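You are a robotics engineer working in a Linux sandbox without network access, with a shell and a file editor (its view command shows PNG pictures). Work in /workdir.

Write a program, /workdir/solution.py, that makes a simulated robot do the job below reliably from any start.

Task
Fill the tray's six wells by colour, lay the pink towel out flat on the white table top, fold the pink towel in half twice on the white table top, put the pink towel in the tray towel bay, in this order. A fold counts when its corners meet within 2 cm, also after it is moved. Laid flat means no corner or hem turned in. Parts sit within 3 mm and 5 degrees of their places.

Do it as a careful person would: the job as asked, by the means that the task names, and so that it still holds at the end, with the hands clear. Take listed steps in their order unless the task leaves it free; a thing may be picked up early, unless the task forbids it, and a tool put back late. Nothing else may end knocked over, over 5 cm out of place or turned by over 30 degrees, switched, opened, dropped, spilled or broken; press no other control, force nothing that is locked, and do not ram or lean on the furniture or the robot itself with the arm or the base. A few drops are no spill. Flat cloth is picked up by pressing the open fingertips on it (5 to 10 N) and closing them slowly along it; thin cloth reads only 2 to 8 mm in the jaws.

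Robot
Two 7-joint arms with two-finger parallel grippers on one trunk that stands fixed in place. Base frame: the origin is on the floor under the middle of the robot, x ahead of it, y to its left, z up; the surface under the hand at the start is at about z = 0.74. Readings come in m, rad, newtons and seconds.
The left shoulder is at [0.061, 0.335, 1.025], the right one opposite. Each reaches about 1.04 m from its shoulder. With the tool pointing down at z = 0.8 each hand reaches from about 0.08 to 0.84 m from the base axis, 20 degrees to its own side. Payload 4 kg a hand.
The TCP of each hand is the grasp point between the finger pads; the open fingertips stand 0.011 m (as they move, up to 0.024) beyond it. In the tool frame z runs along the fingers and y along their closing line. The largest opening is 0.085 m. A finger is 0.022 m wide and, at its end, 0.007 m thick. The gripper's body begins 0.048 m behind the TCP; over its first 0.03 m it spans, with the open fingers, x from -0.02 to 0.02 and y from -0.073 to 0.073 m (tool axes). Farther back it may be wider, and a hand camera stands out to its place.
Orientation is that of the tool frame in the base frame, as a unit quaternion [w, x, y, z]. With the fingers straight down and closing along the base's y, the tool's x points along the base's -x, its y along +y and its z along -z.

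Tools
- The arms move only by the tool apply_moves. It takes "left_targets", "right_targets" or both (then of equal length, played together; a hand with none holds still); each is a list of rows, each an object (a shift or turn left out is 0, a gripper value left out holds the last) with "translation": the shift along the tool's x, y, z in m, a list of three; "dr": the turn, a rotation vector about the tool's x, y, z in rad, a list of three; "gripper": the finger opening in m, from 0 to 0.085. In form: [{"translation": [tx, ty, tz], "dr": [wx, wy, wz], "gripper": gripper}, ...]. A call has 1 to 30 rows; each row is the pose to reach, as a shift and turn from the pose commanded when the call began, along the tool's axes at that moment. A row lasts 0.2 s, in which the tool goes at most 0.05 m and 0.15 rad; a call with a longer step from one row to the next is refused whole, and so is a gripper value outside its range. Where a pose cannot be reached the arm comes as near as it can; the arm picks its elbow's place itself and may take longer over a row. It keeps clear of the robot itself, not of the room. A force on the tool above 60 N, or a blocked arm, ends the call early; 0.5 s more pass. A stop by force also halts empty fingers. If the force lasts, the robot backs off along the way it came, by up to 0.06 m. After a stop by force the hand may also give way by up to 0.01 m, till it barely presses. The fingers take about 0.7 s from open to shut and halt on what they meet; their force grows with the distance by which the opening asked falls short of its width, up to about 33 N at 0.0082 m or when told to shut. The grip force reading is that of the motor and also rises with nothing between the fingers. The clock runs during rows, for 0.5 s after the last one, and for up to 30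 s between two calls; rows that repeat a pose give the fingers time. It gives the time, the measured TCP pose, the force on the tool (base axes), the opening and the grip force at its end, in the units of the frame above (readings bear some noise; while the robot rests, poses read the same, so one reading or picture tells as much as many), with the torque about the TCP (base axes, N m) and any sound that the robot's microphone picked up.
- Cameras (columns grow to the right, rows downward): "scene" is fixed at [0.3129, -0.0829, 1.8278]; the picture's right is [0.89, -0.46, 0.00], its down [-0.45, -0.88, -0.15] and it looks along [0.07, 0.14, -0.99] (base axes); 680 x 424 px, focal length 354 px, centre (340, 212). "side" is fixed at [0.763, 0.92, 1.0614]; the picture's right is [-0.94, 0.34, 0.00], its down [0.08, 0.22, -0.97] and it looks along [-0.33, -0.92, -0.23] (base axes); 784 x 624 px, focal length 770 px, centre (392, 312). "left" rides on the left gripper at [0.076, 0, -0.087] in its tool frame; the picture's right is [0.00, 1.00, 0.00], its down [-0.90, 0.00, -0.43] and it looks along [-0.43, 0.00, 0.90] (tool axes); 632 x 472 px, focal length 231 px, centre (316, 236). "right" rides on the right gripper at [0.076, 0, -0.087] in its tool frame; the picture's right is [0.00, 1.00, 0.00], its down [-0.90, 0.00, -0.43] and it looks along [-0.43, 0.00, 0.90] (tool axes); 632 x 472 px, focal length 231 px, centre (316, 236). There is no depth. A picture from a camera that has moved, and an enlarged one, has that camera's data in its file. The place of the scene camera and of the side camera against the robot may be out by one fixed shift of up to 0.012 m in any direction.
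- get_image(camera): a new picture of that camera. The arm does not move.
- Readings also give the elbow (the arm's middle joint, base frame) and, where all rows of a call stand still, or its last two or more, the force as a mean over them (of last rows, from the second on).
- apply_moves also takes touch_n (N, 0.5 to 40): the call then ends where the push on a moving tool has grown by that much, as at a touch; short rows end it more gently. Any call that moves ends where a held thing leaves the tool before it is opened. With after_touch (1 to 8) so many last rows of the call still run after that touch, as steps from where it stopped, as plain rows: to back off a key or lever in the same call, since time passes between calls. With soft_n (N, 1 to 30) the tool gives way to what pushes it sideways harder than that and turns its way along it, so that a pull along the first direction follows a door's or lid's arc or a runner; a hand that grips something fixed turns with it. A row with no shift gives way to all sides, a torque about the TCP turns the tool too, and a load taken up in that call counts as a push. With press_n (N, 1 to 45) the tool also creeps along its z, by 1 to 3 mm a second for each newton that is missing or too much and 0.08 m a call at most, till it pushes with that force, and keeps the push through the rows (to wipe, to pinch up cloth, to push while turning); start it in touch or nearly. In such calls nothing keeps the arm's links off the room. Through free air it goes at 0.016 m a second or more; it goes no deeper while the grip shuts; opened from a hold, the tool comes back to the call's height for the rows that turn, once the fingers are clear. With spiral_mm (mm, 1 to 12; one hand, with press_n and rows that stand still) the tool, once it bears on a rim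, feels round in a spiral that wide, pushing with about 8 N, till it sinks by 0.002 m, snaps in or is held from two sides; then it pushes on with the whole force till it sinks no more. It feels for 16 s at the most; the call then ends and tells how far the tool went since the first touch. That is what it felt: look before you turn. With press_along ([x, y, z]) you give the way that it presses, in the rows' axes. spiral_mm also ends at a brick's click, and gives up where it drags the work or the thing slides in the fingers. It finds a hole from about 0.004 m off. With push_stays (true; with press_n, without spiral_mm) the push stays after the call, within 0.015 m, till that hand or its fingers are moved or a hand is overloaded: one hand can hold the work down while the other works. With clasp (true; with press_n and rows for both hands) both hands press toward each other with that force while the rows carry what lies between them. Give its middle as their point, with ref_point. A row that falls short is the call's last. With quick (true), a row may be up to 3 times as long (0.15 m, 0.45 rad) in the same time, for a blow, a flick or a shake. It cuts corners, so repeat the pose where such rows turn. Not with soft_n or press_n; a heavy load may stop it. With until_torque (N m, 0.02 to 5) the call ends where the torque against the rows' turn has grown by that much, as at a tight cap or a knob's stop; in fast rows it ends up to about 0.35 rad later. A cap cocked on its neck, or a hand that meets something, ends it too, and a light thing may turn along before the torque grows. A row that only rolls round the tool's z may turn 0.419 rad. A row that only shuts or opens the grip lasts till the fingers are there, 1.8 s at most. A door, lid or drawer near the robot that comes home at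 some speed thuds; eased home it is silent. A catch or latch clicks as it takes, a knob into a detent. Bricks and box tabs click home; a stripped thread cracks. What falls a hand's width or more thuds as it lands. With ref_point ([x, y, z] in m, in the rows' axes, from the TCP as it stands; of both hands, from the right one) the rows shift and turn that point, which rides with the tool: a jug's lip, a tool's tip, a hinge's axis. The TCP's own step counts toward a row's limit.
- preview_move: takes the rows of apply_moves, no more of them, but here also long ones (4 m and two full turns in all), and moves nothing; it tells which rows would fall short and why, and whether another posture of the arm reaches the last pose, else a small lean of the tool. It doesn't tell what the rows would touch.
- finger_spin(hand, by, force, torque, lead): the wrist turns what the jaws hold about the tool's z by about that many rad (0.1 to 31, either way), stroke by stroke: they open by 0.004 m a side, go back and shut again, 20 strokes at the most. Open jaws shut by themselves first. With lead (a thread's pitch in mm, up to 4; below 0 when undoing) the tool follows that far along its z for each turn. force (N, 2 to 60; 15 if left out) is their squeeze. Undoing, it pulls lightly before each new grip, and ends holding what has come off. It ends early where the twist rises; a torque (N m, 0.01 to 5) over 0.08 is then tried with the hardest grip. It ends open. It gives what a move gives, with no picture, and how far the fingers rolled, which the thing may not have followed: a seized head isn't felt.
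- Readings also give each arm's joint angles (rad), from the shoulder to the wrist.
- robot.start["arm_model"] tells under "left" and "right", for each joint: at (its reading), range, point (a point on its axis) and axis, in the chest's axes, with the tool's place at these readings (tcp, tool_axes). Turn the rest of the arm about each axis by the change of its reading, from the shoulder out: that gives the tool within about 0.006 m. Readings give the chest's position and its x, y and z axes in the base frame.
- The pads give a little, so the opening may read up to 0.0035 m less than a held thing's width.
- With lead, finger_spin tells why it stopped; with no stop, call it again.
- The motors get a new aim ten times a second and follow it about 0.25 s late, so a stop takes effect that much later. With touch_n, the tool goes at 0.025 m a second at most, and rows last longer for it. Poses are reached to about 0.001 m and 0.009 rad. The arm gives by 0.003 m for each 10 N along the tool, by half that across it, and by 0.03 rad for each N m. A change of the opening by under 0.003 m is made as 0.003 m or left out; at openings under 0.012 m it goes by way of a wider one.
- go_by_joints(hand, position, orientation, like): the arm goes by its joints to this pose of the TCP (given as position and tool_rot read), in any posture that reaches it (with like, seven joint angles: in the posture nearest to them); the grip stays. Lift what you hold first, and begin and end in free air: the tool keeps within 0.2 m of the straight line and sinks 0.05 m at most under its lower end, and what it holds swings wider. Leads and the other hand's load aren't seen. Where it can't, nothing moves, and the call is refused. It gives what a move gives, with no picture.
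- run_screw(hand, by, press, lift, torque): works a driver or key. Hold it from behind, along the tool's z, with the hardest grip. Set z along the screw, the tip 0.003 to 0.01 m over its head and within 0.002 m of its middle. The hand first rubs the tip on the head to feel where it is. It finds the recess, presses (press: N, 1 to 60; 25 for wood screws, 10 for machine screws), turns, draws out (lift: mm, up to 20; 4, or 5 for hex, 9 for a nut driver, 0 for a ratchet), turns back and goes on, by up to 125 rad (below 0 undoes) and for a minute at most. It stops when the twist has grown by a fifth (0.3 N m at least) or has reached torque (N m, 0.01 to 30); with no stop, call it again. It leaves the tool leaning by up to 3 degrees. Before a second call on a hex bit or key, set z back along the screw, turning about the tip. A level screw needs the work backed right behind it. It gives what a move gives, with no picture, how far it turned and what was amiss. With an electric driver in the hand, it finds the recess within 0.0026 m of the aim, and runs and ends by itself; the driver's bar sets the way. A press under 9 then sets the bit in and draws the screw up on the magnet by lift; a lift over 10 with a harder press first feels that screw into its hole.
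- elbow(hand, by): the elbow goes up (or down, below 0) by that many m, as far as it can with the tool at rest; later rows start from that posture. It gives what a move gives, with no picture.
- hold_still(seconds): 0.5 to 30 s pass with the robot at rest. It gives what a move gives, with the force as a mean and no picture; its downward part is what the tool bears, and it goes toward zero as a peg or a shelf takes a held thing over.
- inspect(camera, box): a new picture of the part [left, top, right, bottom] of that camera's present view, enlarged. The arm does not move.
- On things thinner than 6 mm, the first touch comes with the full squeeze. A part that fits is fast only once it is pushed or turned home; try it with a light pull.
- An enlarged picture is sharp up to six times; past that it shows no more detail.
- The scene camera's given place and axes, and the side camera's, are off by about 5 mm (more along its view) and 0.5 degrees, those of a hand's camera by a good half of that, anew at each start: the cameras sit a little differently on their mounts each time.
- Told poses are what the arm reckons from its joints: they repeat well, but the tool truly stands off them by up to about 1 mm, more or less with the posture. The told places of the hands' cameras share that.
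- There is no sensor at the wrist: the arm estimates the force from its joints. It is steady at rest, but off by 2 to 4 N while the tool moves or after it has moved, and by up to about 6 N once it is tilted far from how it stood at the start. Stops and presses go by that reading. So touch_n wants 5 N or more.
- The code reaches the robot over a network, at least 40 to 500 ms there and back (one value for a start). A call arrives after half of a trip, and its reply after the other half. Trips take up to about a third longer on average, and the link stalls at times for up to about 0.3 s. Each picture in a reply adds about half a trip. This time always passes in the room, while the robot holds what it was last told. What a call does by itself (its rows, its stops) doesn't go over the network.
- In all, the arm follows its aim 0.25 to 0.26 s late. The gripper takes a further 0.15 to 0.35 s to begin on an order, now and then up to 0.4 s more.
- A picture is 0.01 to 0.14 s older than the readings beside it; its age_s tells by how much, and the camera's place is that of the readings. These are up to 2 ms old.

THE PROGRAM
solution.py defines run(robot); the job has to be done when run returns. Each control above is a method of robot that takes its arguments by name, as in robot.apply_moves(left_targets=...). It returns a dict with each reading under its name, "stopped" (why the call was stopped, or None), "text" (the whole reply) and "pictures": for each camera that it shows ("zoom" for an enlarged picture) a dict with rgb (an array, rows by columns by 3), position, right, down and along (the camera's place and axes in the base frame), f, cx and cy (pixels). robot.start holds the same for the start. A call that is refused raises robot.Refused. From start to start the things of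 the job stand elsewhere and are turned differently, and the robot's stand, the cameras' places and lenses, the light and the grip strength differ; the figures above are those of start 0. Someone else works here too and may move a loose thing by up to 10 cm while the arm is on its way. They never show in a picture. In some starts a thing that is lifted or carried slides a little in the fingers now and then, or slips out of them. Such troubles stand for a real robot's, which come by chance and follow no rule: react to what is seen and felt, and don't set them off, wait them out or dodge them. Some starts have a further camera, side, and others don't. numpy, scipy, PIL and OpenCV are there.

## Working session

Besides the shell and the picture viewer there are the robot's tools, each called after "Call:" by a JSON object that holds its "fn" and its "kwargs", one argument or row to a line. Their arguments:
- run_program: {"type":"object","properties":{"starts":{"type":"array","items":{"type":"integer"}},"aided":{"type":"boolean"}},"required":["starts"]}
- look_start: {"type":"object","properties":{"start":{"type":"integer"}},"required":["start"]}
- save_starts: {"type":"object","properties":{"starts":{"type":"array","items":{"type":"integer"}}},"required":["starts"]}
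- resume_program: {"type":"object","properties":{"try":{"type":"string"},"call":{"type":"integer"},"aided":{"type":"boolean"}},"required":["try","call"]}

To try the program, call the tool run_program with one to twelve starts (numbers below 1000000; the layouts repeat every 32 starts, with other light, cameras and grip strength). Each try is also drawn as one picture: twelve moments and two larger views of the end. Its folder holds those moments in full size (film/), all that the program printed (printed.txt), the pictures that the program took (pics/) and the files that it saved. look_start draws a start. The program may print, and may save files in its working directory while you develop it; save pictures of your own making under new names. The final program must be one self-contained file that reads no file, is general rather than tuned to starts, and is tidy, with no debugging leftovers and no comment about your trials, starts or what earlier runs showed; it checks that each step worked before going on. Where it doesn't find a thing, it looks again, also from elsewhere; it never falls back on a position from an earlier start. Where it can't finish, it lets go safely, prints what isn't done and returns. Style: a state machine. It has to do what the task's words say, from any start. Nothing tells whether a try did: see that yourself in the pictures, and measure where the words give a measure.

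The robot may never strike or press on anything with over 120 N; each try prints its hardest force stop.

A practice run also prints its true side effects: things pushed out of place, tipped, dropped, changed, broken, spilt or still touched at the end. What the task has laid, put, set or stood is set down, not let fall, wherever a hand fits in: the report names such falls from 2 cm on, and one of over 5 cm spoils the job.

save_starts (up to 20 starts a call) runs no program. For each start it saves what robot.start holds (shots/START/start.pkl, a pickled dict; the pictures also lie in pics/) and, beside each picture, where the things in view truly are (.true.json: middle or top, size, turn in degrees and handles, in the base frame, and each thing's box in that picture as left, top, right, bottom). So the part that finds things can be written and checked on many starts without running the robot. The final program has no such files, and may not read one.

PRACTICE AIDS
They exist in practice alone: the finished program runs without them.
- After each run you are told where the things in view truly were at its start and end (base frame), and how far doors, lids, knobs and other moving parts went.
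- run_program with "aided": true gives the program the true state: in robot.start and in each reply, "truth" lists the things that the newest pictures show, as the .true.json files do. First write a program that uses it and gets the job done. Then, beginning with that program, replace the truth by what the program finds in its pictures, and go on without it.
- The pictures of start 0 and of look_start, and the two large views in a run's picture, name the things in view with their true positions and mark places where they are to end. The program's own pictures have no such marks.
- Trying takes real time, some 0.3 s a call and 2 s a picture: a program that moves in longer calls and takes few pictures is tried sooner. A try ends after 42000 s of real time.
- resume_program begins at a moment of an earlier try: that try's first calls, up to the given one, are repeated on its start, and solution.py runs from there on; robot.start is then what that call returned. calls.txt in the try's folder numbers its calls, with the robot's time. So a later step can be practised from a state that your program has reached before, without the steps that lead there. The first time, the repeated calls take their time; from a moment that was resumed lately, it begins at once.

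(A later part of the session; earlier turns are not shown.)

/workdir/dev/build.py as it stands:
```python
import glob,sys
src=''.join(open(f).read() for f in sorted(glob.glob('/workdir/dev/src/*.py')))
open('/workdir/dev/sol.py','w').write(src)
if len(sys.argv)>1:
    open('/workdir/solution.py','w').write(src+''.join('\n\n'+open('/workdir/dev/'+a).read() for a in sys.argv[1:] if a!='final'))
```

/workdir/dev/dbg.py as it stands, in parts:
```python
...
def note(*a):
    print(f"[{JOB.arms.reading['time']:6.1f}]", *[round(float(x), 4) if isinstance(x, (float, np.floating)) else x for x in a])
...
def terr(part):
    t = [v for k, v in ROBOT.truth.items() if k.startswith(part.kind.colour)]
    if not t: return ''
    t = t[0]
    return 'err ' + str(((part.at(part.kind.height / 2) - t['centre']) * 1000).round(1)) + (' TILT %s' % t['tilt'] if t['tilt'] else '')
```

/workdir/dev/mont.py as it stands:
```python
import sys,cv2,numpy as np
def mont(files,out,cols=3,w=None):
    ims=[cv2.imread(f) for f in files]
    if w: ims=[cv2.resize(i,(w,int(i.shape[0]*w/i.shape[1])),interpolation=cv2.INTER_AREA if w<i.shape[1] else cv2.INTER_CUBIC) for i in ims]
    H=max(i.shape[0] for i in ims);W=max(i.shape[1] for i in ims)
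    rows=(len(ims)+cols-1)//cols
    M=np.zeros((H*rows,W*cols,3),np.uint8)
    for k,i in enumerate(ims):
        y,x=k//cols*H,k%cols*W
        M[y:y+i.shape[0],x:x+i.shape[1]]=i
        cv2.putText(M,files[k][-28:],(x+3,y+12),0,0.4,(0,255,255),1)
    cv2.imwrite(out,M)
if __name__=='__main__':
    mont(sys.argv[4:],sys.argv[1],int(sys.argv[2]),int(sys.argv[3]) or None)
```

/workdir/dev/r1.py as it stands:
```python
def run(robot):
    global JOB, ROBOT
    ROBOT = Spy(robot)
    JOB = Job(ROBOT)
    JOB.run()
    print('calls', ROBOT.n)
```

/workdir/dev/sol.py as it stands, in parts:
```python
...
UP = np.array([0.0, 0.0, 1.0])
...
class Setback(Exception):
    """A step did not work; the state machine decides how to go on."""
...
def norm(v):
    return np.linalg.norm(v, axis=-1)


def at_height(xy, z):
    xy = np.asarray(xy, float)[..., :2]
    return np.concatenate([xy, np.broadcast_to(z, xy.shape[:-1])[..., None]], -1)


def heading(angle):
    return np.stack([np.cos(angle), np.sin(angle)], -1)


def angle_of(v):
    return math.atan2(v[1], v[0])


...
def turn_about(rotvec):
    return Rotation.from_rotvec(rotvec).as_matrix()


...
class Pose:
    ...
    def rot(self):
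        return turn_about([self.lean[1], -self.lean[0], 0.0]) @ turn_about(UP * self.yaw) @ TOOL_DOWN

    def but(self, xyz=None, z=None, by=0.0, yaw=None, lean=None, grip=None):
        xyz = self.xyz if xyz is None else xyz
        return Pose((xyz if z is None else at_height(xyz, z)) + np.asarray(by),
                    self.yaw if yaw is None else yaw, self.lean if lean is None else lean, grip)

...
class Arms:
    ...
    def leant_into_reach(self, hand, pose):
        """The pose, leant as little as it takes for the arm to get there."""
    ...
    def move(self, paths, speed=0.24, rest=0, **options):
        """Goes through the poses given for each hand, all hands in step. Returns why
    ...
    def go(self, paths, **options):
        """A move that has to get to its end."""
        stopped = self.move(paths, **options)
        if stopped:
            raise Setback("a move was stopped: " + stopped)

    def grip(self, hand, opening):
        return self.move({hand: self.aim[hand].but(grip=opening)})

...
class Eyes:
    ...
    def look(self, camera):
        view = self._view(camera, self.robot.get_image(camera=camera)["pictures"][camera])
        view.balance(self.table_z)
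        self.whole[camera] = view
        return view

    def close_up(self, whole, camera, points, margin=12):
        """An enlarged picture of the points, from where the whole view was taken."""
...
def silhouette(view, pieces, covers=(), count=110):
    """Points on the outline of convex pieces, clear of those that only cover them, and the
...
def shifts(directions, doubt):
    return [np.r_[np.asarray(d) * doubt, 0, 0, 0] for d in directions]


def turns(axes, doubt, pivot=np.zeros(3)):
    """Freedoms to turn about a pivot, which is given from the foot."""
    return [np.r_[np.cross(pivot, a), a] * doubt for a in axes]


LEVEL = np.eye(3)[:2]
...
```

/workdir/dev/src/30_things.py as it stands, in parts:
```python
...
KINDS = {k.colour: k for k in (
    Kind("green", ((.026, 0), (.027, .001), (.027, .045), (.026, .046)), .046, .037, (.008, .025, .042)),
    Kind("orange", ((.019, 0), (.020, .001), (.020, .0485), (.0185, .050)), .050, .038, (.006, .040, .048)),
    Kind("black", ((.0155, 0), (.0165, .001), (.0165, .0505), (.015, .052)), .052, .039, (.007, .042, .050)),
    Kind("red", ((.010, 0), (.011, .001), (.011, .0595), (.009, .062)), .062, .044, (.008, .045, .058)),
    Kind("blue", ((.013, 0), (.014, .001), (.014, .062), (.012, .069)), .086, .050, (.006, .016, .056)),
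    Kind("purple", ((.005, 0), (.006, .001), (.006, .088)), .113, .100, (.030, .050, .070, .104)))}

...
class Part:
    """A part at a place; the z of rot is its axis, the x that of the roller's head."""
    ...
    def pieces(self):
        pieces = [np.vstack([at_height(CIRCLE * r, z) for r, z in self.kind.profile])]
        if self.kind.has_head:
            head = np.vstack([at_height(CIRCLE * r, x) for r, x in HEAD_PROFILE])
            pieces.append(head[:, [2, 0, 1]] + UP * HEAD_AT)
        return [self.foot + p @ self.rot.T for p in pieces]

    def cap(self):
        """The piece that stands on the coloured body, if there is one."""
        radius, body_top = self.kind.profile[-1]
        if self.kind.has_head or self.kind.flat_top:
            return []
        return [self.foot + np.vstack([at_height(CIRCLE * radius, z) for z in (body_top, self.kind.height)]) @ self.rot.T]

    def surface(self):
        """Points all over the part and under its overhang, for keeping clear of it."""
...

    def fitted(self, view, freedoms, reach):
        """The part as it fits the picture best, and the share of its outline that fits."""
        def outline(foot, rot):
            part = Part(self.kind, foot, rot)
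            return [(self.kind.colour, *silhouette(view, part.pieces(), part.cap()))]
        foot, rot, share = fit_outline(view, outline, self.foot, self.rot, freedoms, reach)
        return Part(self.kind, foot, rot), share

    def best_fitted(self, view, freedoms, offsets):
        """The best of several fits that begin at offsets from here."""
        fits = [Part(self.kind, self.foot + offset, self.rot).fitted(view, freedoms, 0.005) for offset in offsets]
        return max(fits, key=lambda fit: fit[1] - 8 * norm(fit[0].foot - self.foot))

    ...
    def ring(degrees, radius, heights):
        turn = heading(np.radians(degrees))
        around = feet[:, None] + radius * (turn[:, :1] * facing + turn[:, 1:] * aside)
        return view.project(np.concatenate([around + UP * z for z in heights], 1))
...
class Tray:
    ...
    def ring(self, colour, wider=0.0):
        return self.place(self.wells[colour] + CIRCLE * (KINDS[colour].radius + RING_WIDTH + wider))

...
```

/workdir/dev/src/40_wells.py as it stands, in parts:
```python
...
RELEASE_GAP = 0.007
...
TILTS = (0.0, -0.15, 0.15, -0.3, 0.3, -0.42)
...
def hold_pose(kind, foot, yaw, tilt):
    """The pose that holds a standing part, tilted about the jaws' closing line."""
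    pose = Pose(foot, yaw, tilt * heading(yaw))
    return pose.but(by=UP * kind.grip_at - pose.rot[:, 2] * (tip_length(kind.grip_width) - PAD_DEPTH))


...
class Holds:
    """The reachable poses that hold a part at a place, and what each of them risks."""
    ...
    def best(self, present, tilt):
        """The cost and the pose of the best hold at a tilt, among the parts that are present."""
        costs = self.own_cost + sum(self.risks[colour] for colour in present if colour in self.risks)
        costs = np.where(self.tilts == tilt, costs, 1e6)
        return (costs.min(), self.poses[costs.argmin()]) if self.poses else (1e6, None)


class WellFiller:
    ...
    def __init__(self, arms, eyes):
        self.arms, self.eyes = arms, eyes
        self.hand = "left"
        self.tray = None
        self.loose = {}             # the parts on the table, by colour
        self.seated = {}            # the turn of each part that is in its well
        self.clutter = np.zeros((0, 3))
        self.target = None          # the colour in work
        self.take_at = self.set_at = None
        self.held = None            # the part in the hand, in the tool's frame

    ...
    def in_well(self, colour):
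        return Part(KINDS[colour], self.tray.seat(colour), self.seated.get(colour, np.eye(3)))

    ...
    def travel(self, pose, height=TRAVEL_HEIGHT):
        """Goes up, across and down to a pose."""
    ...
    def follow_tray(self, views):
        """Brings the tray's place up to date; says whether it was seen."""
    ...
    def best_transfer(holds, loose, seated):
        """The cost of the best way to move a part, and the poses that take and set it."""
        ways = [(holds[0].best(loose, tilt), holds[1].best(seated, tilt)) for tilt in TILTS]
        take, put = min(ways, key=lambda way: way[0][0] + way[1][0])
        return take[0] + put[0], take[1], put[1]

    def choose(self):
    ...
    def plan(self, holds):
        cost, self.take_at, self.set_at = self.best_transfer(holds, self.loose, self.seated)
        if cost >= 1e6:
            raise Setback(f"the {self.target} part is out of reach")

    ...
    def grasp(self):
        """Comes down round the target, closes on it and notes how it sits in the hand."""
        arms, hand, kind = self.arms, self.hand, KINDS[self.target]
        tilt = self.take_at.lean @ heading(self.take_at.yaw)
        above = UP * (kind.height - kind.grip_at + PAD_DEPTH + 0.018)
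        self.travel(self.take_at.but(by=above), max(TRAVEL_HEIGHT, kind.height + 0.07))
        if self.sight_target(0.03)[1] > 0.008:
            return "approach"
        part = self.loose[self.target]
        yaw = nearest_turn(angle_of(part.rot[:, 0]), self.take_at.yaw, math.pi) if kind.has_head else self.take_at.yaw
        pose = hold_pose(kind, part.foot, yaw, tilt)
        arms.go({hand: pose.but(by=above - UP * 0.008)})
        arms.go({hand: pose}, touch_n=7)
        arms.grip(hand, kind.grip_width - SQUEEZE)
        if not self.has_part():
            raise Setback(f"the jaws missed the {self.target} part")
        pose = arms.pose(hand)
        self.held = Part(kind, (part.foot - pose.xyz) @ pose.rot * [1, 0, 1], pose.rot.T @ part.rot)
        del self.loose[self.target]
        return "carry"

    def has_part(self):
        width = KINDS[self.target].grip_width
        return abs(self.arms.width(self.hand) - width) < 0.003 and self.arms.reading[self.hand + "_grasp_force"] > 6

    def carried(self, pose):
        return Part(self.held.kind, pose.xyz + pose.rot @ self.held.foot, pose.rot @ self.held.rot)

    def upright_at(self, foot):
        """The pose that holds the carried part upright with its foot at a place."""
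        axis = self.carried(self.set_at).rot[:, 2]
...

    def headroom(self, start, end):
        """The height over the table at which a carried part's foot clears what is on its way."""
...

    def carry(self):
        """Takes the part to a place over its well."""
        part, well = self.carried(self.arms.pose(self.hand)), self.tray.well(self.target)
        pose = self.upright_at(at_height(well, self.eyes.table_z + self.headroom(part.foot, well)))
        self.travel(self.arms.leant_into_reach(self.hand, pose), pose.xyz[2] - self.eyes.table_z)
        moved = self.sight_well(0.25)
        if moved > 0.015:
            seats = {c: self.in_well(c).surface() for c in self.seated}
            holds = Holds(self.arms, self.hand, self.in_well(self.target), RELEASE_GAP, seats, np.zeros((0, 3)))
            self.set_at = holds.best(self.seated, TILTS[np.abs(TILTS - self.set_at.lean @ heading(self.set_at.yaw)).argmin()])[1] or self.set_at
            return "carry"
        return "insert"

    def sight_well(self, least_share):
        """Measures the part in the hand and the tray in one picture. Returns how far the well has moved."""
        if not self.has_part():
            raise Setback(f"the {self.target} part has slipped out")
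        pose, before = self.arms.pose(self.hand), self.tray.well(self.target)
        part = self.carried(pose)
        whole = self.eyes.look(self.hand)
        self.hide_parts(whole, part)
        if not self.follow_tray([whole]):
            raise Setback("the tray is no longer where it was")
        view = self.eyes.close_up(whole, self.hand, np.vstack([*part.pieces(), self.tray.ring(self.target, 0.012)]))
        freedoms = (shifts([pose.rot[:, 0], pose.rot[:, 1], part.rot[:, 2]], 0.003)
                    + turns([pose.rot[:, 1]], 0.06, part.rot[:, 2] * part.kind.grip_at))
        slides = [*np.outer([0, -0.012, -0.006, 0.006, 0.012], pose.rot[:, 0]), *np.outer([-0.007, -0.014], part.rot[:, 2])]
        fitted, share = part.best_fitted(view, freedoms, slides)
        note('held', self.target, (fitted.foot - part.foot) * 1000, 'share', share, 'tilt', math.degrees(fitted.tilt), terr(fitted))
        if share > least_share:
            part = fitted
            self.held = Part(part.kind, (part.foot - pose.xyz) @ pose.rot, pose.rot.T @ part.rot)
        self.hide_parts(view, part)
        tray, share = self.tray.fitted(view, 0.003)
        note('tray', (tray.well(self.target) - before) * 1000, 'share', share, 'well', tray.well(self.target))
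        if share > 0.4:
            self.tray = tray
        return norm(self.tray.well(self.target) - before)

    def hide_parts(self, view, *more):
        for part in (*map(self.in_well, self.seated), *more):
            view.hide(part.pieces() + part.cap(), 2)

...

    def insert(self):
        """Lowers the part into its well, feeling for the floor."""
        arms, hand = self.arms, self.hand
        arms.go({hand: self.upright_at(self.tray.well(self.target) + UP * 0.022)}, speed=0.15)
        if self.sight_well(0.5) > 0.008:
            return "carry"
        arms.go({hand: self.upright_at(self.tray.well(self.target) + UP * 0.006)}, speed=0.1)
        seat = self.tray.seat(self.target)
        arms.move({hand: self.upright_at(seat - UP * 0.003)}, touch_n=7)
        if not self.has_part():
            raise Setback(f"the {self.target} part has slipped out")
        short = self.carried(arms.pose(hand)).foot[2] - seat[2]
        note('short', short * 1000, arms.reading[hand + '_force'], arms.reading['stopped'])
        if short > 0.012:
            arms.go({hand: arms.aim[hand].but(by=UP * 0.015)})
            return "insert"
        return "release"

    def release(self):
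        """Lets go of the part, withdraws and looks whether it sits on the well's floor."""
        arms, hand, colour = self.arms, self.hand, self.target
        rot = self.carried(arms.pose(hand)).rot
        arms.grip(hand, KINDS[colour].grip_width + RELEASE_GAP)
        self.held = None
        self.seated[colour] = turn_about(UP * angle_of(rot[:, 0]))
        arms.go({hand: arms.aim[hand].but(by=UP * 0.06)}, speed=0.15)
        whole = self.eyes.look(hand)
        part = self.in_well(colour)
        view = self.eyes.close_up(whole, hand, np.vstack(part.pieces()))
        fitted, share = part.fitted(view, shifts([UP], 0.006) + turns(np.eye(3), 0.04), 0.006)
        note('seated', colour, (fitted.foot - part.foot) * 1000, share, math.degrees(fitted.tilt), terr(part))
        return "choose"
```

View /workdir/dev/m1.png

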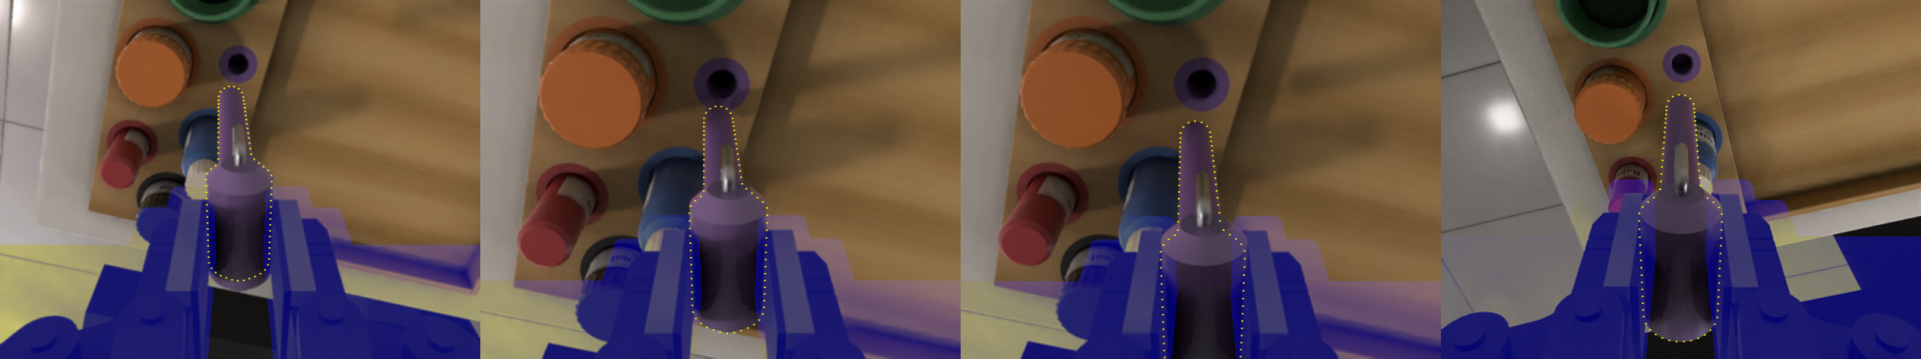

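```bash
cd /workdir/dev; python3 - <<'EOF'
p='src/30_things.py'; s=open(p).read()
s=s.replace(".113, .100, (",".113, .091, (")
s=s.replace('''    def fitted(self, view, freedoms, reach):
        """The part as it fits the picture best, and the share of its outline that fits."""
        def outline(foot, rot):
            part = Part(self.kind, foot, rot)
            return [(self.kind.colour, *silhouette(view, part.pieces(), part.cap()))]
''','''    def fitted(self, view, freedoms, reach, above=0.0):
        """The part as its outline above a level fits the picture best, and the share of it that fits."""
        def outline(foot, rot):
            part = Part(self.kind, foot, rot)
            points, normals = silhouette(view, part.pieces(), part.cap())
            return [(self.kind.colour, points[points[:, 2] > above], normals[points[:, 2] > above])]
''')
open(p,'w').write(s)
p='src/40_wells.py'; s=open(p).read()
old=s[s.index("    def carry(self):"):s.index("    def hide_parts(self")]
new='''    def carry(self):
        """Takes the part to a place just beyond its well, from which the camera sees both apart."""
        part, well = self.carried(self.arms.pose(self.hand)), self.tray.well(self.target)
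        beyond = well[:2] + (1.7 * part.kind.radius + 0.003) * heading(self.set_at.yaw)
        pose = self.upright_at(at_height(beyond, self.eyes.table_z + self.headroom(part.foot, well)))
        self.travel(self.arms.leant_into_reach(self.hand, pose), pose.xyz[2] - self.eyes.table_z)
        if self.sight_well() > 0.015:
            seats = {c: self.in_well(c).surface() for c in self.seated}
            holds = Holds(self.arms, self.hand, self.in_well(self.target), RELEASE_GAP, seats, np.zeros((0, 3)))
            self.set_at = holds.best(self.seated, self.tilt)[1] or self.set_at
            return "carry"
        return "insert"

    def sight_well(self):
        """Measures the part in the hand and the tray in one picture. Returns how far the well has moved."""
        if not self.has_part():
            raise Setback(f"the {self.target} part has slipped out")
        pose, before = self.arms.pose(self.hand), self.tray.well(self.target)
        part = self.carried(pose)
        whole = self.eyes.look(self.hand)
        self.hide_parts(whole, part)
        if not self.follow_tray([whole]):
            raise Setback("the tray is no longer where it was")
        view = self.eyes.close_up(whole, self.hand, np.vstack([*part.pieces(), self.tray.ring(self.target, 0.012)]))
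        across, closing, pivot = at_height(heading(pose.yaw), 0.0), pose.rot[:, 1], part.rot[:, 2] * part.kind.grip_at
        freedoms = (shifts([across], 0.003) + shifts([closing], 0.0015) + shifts([UP], 0.0005)
                    + turns([closing], 0.06, pivot) + turns([across], 0.04 if part.kind.has_head else 0.005, pivot))
        fitted, share = part.best_fitted(view, freedoms, np.outer([0, -0.007, 0.007], across))
        note('held', self.target, (fitted.foot - part.foot) * 1000, 'share', share, 'tilt', math.degrees(fitted.tilt), terr(fitted))
        if share > 0.25:
            part = fitted
            self.held = Part(part.kind, (part.foot - pose.xyz) @ pose.rot, pose.rot.T @ part.rot)
        self.hide_parts(view, part)
        tray, share = self.tray.fitted(view, 0.003)
        if share > 0.4:
            self.tray = tray
        return norm(self.tray.well(self.target) - before)

'''
s=s.replace(old,new)
old=s[s.index("    def insert(self):"):]
new='''    def insert(self):
        """Lowers the part into its well, feeling for the floor. A touch on the rim tells anew how
        far the foot stands out of the jaws."""
        arms, hand = self.arms, self.hand
        well, seat = self.tray.well(self.target), self.tray.seat(self.target)
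        over = self.upright_at(at_height(well, self.carried(arms.aim[hand]).foot[2]))
        arms.go({hand: [arms.leant_into_reach(hand, over), self.upright_at(well + UP * 0.022)]}, speed=0.15, rest=1)
        touched = arms.move({hand: self.upright_at(seat - UP * 0.008)}, touch_n=7)
        if not self.has_part():
            raise Setback(f"the {self.target} part has slipped out")
        pose = arms.pose(hand)
        rise = self.carried(pose).foot[2] - well[2]
        note('rise', rise * 1000, touched and touched[:60], terr(self.carried(pose)))
        if rise < -0.004:
            return "release"
        self.held.foot += pose.rot.T @ UP * (-0.0005 - rise)
        return "carry"

    def release(self):
        """Lets go of the part, withdraws and looks whether it sits in its well."""
        arms, hand, colour = self.arms, self.hand, self.target
        spin = angle_of(self.carried(arms.pose(hand)).rot[:, 0])
        arms.grip(hand, KINDS[colour].grip_width + RELEASE_GAP)
        self.held = None
        self.seated[colour] = turn_about(UP * spin)
        arms.go({hand: arms.aim[hand].but(by=UP * 0.06)}, speed=0.15)
        if not self.looks_seated(colour, self.eyes.look(hand)):
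            del self.seated[colour]
            raise Setback(f"the {colour} part does not sit in its well")
        return "choose"

    def looks_seated(self, colour, whole):
        """Whether what stands out of the well is just where a part on its floor would be."""
        part = self.in_well(colour)
        view = self.eyes.close_up(whole, self.hand, np.vstack(part.pieces()))
        freedoms = shifts(LEVEL, 0.004) + turns([UP], 0.3 * part.kind.has_head)
        fitted, share = part.fitted(view, freedoms, 0.005, above=self.tray.top[2] + 0.012)
        note('seated', colour, (fitted.foot - part.foot) * 1000, share, terr(part))
        return share > 0.35 and norm(fitted.foot - part.foot) < (0.006 if part.kind.has_head else 0.004)
'''
s=s.replace(old,new)
s=s.replace("        self.take_at = self.set_at = None\n","        self.take_at = self.set_at = self.tilt = None\n")
s=s.replace('''        ways = [(holds[0].best(loose, tilt), holds[1].best(seated, tilt)) for tilt in TILTS]
        take, put = min(ways, key=lambda way: way[0][0] + way[1][0])
        return take[0] + put[0], take[1], put[1]
''','''        ways = [(holds[0].best(loose, tilt), holds[1].best(seated, tilt), tilt) for tilt in TILTS]
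        take, put, tilt = min(ways, key=lambda way: way[0][0] + way[1][0])
        return take[0] + put[0], take[1], put[1], tilt
''')
s=s.replace("the poses that take and set it.","the poses that take and set it, and their tilt.").replace("move a part, and the poses","move a part, the poses")
s=s.replace("cost, self.take_at, self.set_at = self","cost, self.take_at, self.set_at, self.tilt = self")
s=s.replace("        tilt = self.take_at.lean @ heading(self.take_at.yaw)\n","")
s=s.replace("pose = hold_pose(kind, part.foot, yaw, tilt)\n        arms.go","pose = hold_pose(kind, part.foot, yaw, self.tilt)\n        arms.go")
open(p,'w').write(s)
EOF
python3 build.py dbg.py r1.py; python3 -c "import sys; sys.path.insert(0,'/workdir'); import solution"; tail -3 ../runs/009_start{1,3,8,10,11}/calls.txt; python3 mont.py m2.png 3 640 ../runs/009_start{1,3,8,10,11,7}/film/$(ls ../runs/009_start1/film | tail -1); ls ../runs/009_start1/film
```

```text
00_0s.png
01_16s.png
02_34s.png
03_49s.png
04_62s.png
05_79s.png
06_89s.png
07_109s.png
08_125s.png
09_141s.png
10_167s.png
11_186s.pngtail: option used in invalid context -- 3
[ WARN:0@0.015] global loadsave.cpp:275 findDecoder imread_('../runs/009_start3/film/11_186s.png'): can't open/read file: check file path/integrity
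[ WARN:0@0.015] global loadsave.cpp:275 findDecoder imread_('../runs/009_start8/film/11_186s.png'): can't open/read file: check file path/integrity
[ WARN:0@0.015] global loadsave.cpp:275 findDecoder imread_('../runs/009_start10/film/11_186s.png'): can't open/read file: check file path/integrity
[ WARN:0@0.015] global loadsave.cpp:275 findDecoder imread_('../runs/009_start11/film/11_186s.png'): can't open/read file: check file path/integrity
[ WARN:0@0.015] global loadsave.cpp:275 findDecoder imread_('../runs/009_start7/film/11_186s.png'): can't open/read file: check file path/integrity
Traceback (most recent call last):
  File "/workdir/dev/mont.py", line 14, in <module>
    mont(sys.argv[4:],sys.argv[1],int(sys.argv[2]),int(sys.argv[3]) or None)
    ~~~~^^^^^^^^^^^^^^^^^^^^^^^^^^^^^^^^^^^^^^^^^^^^^^^^^^^^^^^^^^^^^^^^^^^^
  File "/workdir/dev/mont.py", line 4, in mont
    if w: ims=[cv2.resize(i,(w,int(i.shape[0]*w/i.shape[1])),interpolation=cv2.INTER_AREA if w<i.shape[1] else cv2.INTER_CUBIC) for i in ims]
                                   ^^^^^^^
AttributeError: 'NoneType' object has no attribute 'shape'
```

```bash
cd /workdir/dev; cat e3.py; cat ../runs/006_start1/printed.txt | cut -c1-260; for s in 1 3 8 10 11; do tail -n 1 ../runs/009_start$s/calls.txt; done
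```

```text
def run(robot):
    A=Arms(robot)
    cmd=A.pose['left']
    def go(p,rest=0,speed=0.22,tag=''):
        nonlocal cmd
        A.pose['left']=cmd
        r=A.move({'left':p},rest=rest,speed=speed); cmd=p
        m=A.pose['left']
        print(tag,p.xyz,round(math.degrees(p.yaw)),'err mm',((m.xyz-p.xyz)*1000).round(1),'rot',(Rotation.from_matrix(m.rot@p.rot.T).as_rotvec()*1000).round(0),r['time'],r['left_joint angles'],r['left_force'])
    for P in ([0.6,0.2,0.95],[0.36,0.44,0.88],[0.42,0.3,0.88]):
        p=Pose(P,D(-180)); go(p.but(yaw=D(-90)) if P[0]==0.6 else p,tag='go')
        if P[0]==0.6: go(p,tag='go')
        go(p,tag='same'); go(p,tag='same')
        go(p.but(by=(0.001,0,0)),tag='+1x');go(p.but(by=(0.002,0,0)),tag='+2x');go(p.but(by=(0.001,0,0)),tag='+1x');go(p.but(by=(0.001,0.001,0)),tag='+1y')
        go(p.but(by=(0,0,-0.02)),speed=0.025,tag='down');go(p.but(by=(0,0,-0.025)),speed=0.025,tag='down')
        go(p.but(by=(0,0,0.03)),tag='up')
        go(p.but(by=(0,0,-0.025)),speed=0.1,tag='downfast')
    for P,l in (([0.259,0.318,0.9],-0.3),([0.259,0.318,0.84],-0.3),([0.259,0.318,0.84],-0.15),([0.259,0.318,0.84],0),([0.5,0.0,0.9],0)):
        go(Pose(P,D(-180),(l,0)),tag='near')
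go [0.6  0.2  0.95] -90 err mm [ 0.3 -0.5  0.2] rot [ 6.  0. -6.] 3.4 [0.642, 0.747, 0.808, 1.25, -0.522, 1.354, -1.431] [-1.2, 0.6, -0.5]
go [0.6  0.2  0.95] -180 err mm [ 0.7 -0.3  0.4] rot [ 4. -2. -4.] 6.8 [0.464, 0.675, 0.433, 1.243, -0.274, 1.279, -0.035] [-0.1, 0.8, -0.5]
same [0.6  0.2  0.95] -180 err mm [ 0.4 -0.6  0. ] rot [ 4.  0. -2.] 7.7 [0.466, 0.677, 0.435, 1.243, -0.276, 1.279, -0.037] [-0.1, 0.4, -0.5]
same [0.6  0.2  0.95] -180 err mm [ 0.5 -0.6  0.1] rot [ 4. -2. -2.] 8.5 [0.466, 0.675, 0.435, 1.243, -0.276, 1.279, -0.037] [-0.2, 0.3, -0.4]
+1x [0.601 0.2   0.95 ] -180 err mm [-0.5 -0.7  0.1] rot [ 4. -2. -2.] 9.3 [0.466, 0.675, 0.435, 1.243, -0.276, 1.279, -0.037] [-0.2, 0.5, -0.5]
+2x [0.602 0.2   0.95 ] -180 err mm [ 0.1 -0.4  0.6] rot [ 4. -2. -2.] 10.1 [0.463, 0.679, 0.433, 1.236, -0.276, 1.283, -0.037] [0.4, 0.5, 0.3]
+1x [0.601 0.2   0.95 ] -180 err mm [-0.2 -0.7  0.2] rot [ 4.  0. -2.] 10.9 [0.466, 0.677, 0.433, 1.241, -0.274, 1.281, -0.037] [-0.5, 0.4, -0.5]
+1y [0.601 0.201 0.95 ] -180 err mm [ 0.3 -0.7  0.4] rot [ 4. -2. -2.] 11.7 [0.463, 0.677, 0.433, 1.239, -0.276, 1.281, -0.037] [-1.1, 0.4, -1.0]
down [0.6  0.2  0.93] -180 err mm [-0.1 -0.7 -0.1] rot [ 4.  0. -2.] 13.4 [0.464, 0.693, 0.426, 1.279, -0.281, 1.227, -0.031] [0.0, 0.0, 2.2]
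down [0.6   0.2   0.925] -180 err mm [ 0.1 -0.8  0.2] rot [ 4.  0. -2.] 14.4 [0.464, 0.696, 0.424, 1.286, -0.283, 1.216, -0.03] [-1.0, 0.4, 1.9]
up [0.6  0.2  0.98] -180 err mm [-0.1 -0.2 -0.1] rot [ 4. -2.  0.] 15.4 [0.459, 0.651, 0.429, 1.185, -0.257, 1.356, -0.052] [-0.1, -0.8, -0.4]
downfast [0.6   0.2   0.925] -180 err mm [ 0.3 -0.5 -0.4] rot [ 4. -0.  0.] 16.6 [0.456, 0.696, 0.408, 1.286, -0.272, 1.213, -0.037] [-0.5, 0.9, 0.6]
go [0.36 0.44 0.88] -180 err mm [-0.4 -0.4  0.7] rot [ 2. -2. -2.] 19.0 [0.044, 0.29, 0.489, 2.175, -0.204, 0.717, 0.583] [-0.4, 0.3, -0.4]
same [0.36 0.44 0.88] -180 err mm [-0.3 -0.5  0.7] rot [ 4.  0. -2.] 19.8 [0.045, 0.291, 0.489, 2.173, -0.201, 0.719, 0.579] [-0.5, 0.4, -0.4]
same [0.36 0.44 0.88] -180 err mm [-0.3 -0.5  0.7] rot [ 4.  0. -2.] 20.6 [0.045, 0.291, 0.489, 2.173, -0.202, 0.719, 0.579] [-0.6, 0.2, -0.3]
+1x [0.361 0.44  0.88 ] -180 err mm [ 0.1 -0.4  0.5] rot [ 4.  0. -2.] 21.4 [0.045, 0.293, 0.489, 2.168, -0.202, 0.721, 0.579] [-0.6, 0.4, -0.9]
+2x [0.362 0.44  0.88 ] -180 err mm [ 0.2 -1.1  0.6] rot [ 4.  0. -2.] 22.2 [0.047, 0.295, 0.487, 2.168, -0.204, 0.721, 0.578] [-1.0, 0.8, -0.7]
+1x [0.361 0.44  0.88 ] -180 err mm [ 0.3 -0.3  0.3] rot [ 4.  0. -2.] 23.0 [0.045, 0.293, 0.489, 2.169, -0.202, 0.721, 0.579] [0.0, 1.1, -0.5]
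+1y [0.361 0.441 0.88 ] -180 err mm [-0.5 -0.6  0.5] rot [ 4.  0. -2.] 23.9 [0.042, 0.293, 0.489, 2.171, -0.202, 0.719, 0.581] [0.1, 1.4, 0.5]
down [0.36 0.44 0.86] -180 err mm [-0.1 -0.4 -0.4] rot [ 4. -0.  0.] 25.5 [0.017, 0.34, 0.463, 2.201, -0.244, 0.649, 0.62] [0.0, 1.0, 1.8]
down [0.36  0.44  0.855] -180 err mm [ 0.1 -0.6 -0.1] rot [ 4.  0. -2.] 26.5 [0.01, 0.351, 0.456, 2.208, -0.253, 0.632, 0.628] [-0.2, 0.3, 1.7]
up [0.36 0.44 0.91] -180 err mm [-0.2 -0.4  0.1] rot [ 4. -2.  0.] 27.5 [0.07, 0.225, 0.503, 2.128, -0.145, 0.819, 0.522] [-1.7, -0.4, 0.9]
downfast [0.36  0.44  0.855] -180 err mm [-0.6 -0.6 -0.2] rot [ 4.  2. -2.] 28.7 [0.03, 0.354, 0.482, 2.21, -0.269, 0.634, 0.646] [-0.8, 0.5, -0.3]
go [0.42 0.3  0.88] -180 err mm [ 0.1 -0.7  0.4] rot [ 6.  0. -2.] 30.3 [0.429, 0.37, 0.447, 2.046, -0.22, 0.771, 0.15] [-1.6, -0.1, 0.9]
same [0.42 0.3  0.88] -180 err mm [ 0.  -0.2  0.5] rot [ 4.  0. -2.] 31.1 [0.426, 0.368, 0.445, 2.047, -0.222, 0.771, 0.154] [-1.4, -0.2, 1.1]
same [0.42 0.3  0.88] -180 err mm [ 0.  -0.2  0.5] rot [ 4.  0. -2.] 31.9 [0.426, 0.368, 0.445, 2.047, -0.222, 0.771, 0.154] [-1.5, -0.2, 1.0]
+1x [0.421 0.3   0.88 ] -180 err mm [-0.4 -0.8  0.4] rot [ 4.  0. -2.] 32.7 [0.428, 0.372, 0.445, 2.044, -0.222, 0.771, 0.152] [-1.9, 0.1, 0.3]
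+2x [0.422 0.3   0.88 ] -180 err mm [ 0.3 -0.2  0.4] rot [ 4.  0. -2.] 33.5 [0.424, 0.374, 0.445, 2.039, -0.222, 0.775, 0.155] [-2.4, -0.7, 0.4]
+1x [0.421 0.3   0.88 ] -180 err mm [-0.1 -0.5  0.6] rot [ 4. -2. -2.] 34.3 [0.426, 0.372, 0.445, 2.044, -0.222, 0.771, 0.154] [-1.1, 0.3, 0.0]
+1y [0.421 0.301 0.88 ] -180 err mm [-0.4 -0.2  0.4] rot [ 4.  0. -2.] 35.2 [0.422, 0.37, 0.445, 2.044, -0.222, 0.771, 0.157] [-0.9, -0.9, -0.4]
down [0.42 0.3  0.86] -180 err mm [ 0.1 -0.6  0.3] rot [ 4.  0. -2.] 36.8 [0.428, 0.414, 0.454, 2.072, -0.269, 0.71, 0.199] [-0.9, -0.4, -0.3]
down [0.42  0.3   0.855] -180 err mm [ 0.1 -1.   0. ] rot [ 4. -0.  0.] 37.8 [0.422, 0.424, 0.447, 2.079, -0.276, 0.695, 0.204] [-0.8, 0.0, 0.1]
up [0.42 0.3  0.91] -180 err mm [-0.7 -0.2  0.6] rot [ 2. -2.  0.] 38.8 [0.466, 0.312, 0.489, 2.005, -0.187, 0.866, 0.124] [-0.5, -0.1, -0.3]
downfast [0.42  0.3   0.855] -180 err mm [ 0.5 -0.4  0. ] rot [ 4.  0. -2.] 40.0 [0.412, 0.424, 0.435, 2.077, -0.269, 0.693, 0.199] [-0.1, 0.3, -1.3]
near [0.259 0.318 0.9  ] -180 err mm [-0.3  0.   0.2] rot [ 0. -3.  2.] 41.6 [0.44, 0.215, 0.475, 2.246, -0.101, 1.005, 0.106] [-0.5, -0.1, 1.0]
near [0.259 0.318 0.84 ] -180 err mm [-0.3  0.4 -0.7] rot [2. 3. 2.] 42.6 [0.408, 0.389, 0.473, 2.328, -0.22, 0.782, 0.241] [-1.3, 1.0, 0.7]
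near [0.259 0.318 0.84 ] -180 err mm [-0.1 -0.4  0.7] rot [-2.  0.  2.] 43.6 [0.438, 0.279, 0.48, 2.445, -0.216, 0.609, 0.222] [-0.5, -0.2, 0.0]
near [0.259 0.318 0.84 ] -180 err mm [-0.5 -0.5  0.6] rot [-2.  4.  2.] 47.7 [-0.819, 0.379, -1.087, 2.529, 0.686, 0.539, -0.853] [0.0, 0.6, -1.7]
near [0.5 0.  0.9] -180 err mm [ 0.2 -0.8 -0.2] rot [2. 6. 2.] 50.3 [0.216, 0.866, -0.871, 1.306, 0.651, 1.267, -1.101] [-0.2, -1.0, 0.1]
153 186.0 s inspect
146 171.2 s inspect
143 177.0 s inspect
143 167.1 s inspect
143 164.9 s inspect
```

View /workdir/runs/009_start3/film.png

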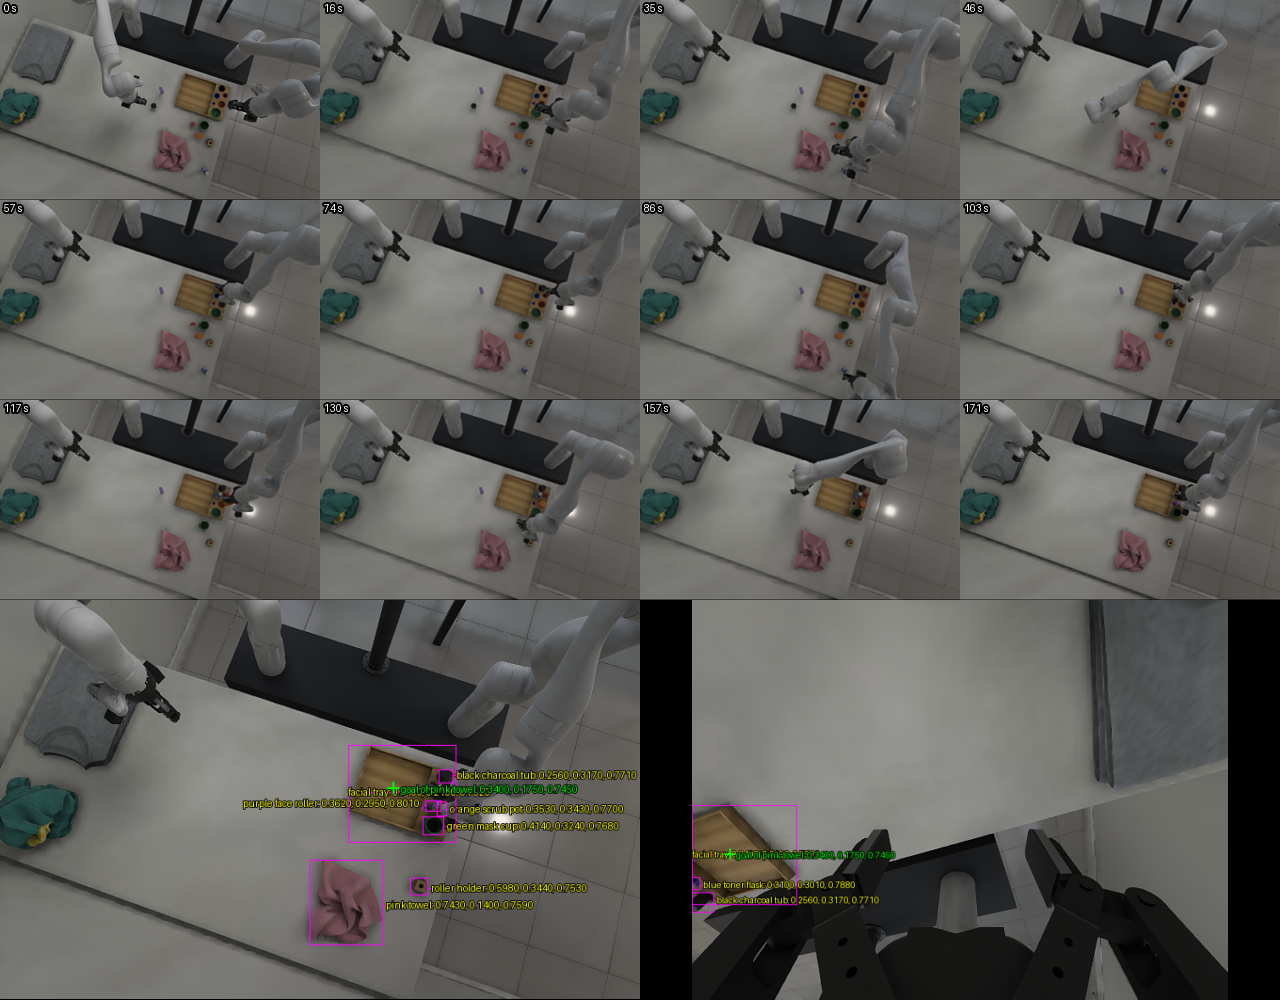

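```bash
cd /workdir; ls dev dev/src runs; wc -l dev/src/*.py; cat dev/build.py dev/dbg.py dev/r1.py
```

```text
dev:
build.py
cams.py
col.py
dbg.py
e1.py
e2.py
e3.py
lib0.py
m1.png
m2.png
mont.py
r1.py
sol.py
src
summ.py
summ2.py
t1.py
t2.py
t3.py
t4.py
t5.py
t6.py
t7.py
util.py

dev/src:
00_head.py
10_motion.py
20_vision.py
30_things.py
40_wells.py
90_job.py

runs:
003_start0
004_start0
005_start0
006_start1
007_start0
007_start1
007_start11
007_start2
008_start1
008_start10
008_start11
008_start12
008_start2
008_start3
008_start4
008_start5
008_start6
008_start7
008_start8
008_start9
009_start1
009_start10
009_start11
009_start13
009_start3
009_start5
009_start7
009_start8
   60 dev/src/00_head.py
  191 dev/src/10_motion.py
  238 dev/src/20_vision.py
  296 dev/src/30_things.py
  357 dev/src/40_wells.py
   50 dev/src/90_job.py
 1192 total
import glob,sys
src=''.join(open(f).read() for f in sorted(glob.glob('/workdir/dev/src/*.py')))
open('/workdir/dev/sol.py','w').write(src)
if len(sys.argv)>1:
    open('/workdir/solution.py','w').write(src+''.join('\n\n'+open('/workdir/dev/'+a).read() for a in sys.argv[1:] if a!='final'))
np.set_printoptions(precision=4, suppress=True, linewidth=200)
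ROBOT = None
import builtins
def print(*a, **k):
    with open('log.txt', 'a') as f: builtins.print(*a, **k, file=f)
def note(*a):
    print(f"[{JOB.arms.reading['time']:6.1f}]", *[round(float(x), 4) if isinstance(x, (float, np.floating)) else x for x in a])
class Spy:
    def __init__(self, robot):
        self._r = robot; self.start = robot.start; self.Refused = robot.Refused; self.truth = {}; self.n = 0
        self._see(robot.start)
    def _see(self, r):
        for t in r.get('truth', []) or []: self.truth[t['name']] = t
    def __getattr__(self, name):
        def call(**k):
            r = getattr(self._r, name)(**k); self.n += 1; self._see(r)
            snd = [l for l in r['text'].split('\n') if 'sound' in l.lower() or 'heard' in l.lower()]
            if snd: print('   SOUND', self.n, snd)
            if r.get('stopped') and 'as much as was asked' not in r['stopped']: print('   STOP', self.n, r['stopped'])
            if 'out of reach' in r['text']: print('   REACH', self.n, [l for l in r['text'].split('\n') if 'out of reach' in l])
            return r
        return call
def terr(part):
    t = [v for k, v in ROBOT.truth.items() if k.startswith(part.kind.colour)]
    if not t: return ''
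    t = t[0]
    return 'err ' + str(((part.at(part.kind.height / 2) - t['centre']) * 1000).round(1)) + (' TILT %s' % t['tilt'] if t['tilt'] else '')
def run(robot):
    global JOB, ROBOT
    ROBOT = Spy(robot)
    JOB = Job(ROBOT)
    JOB.run()
    print('calls', ROBOT.n)
```

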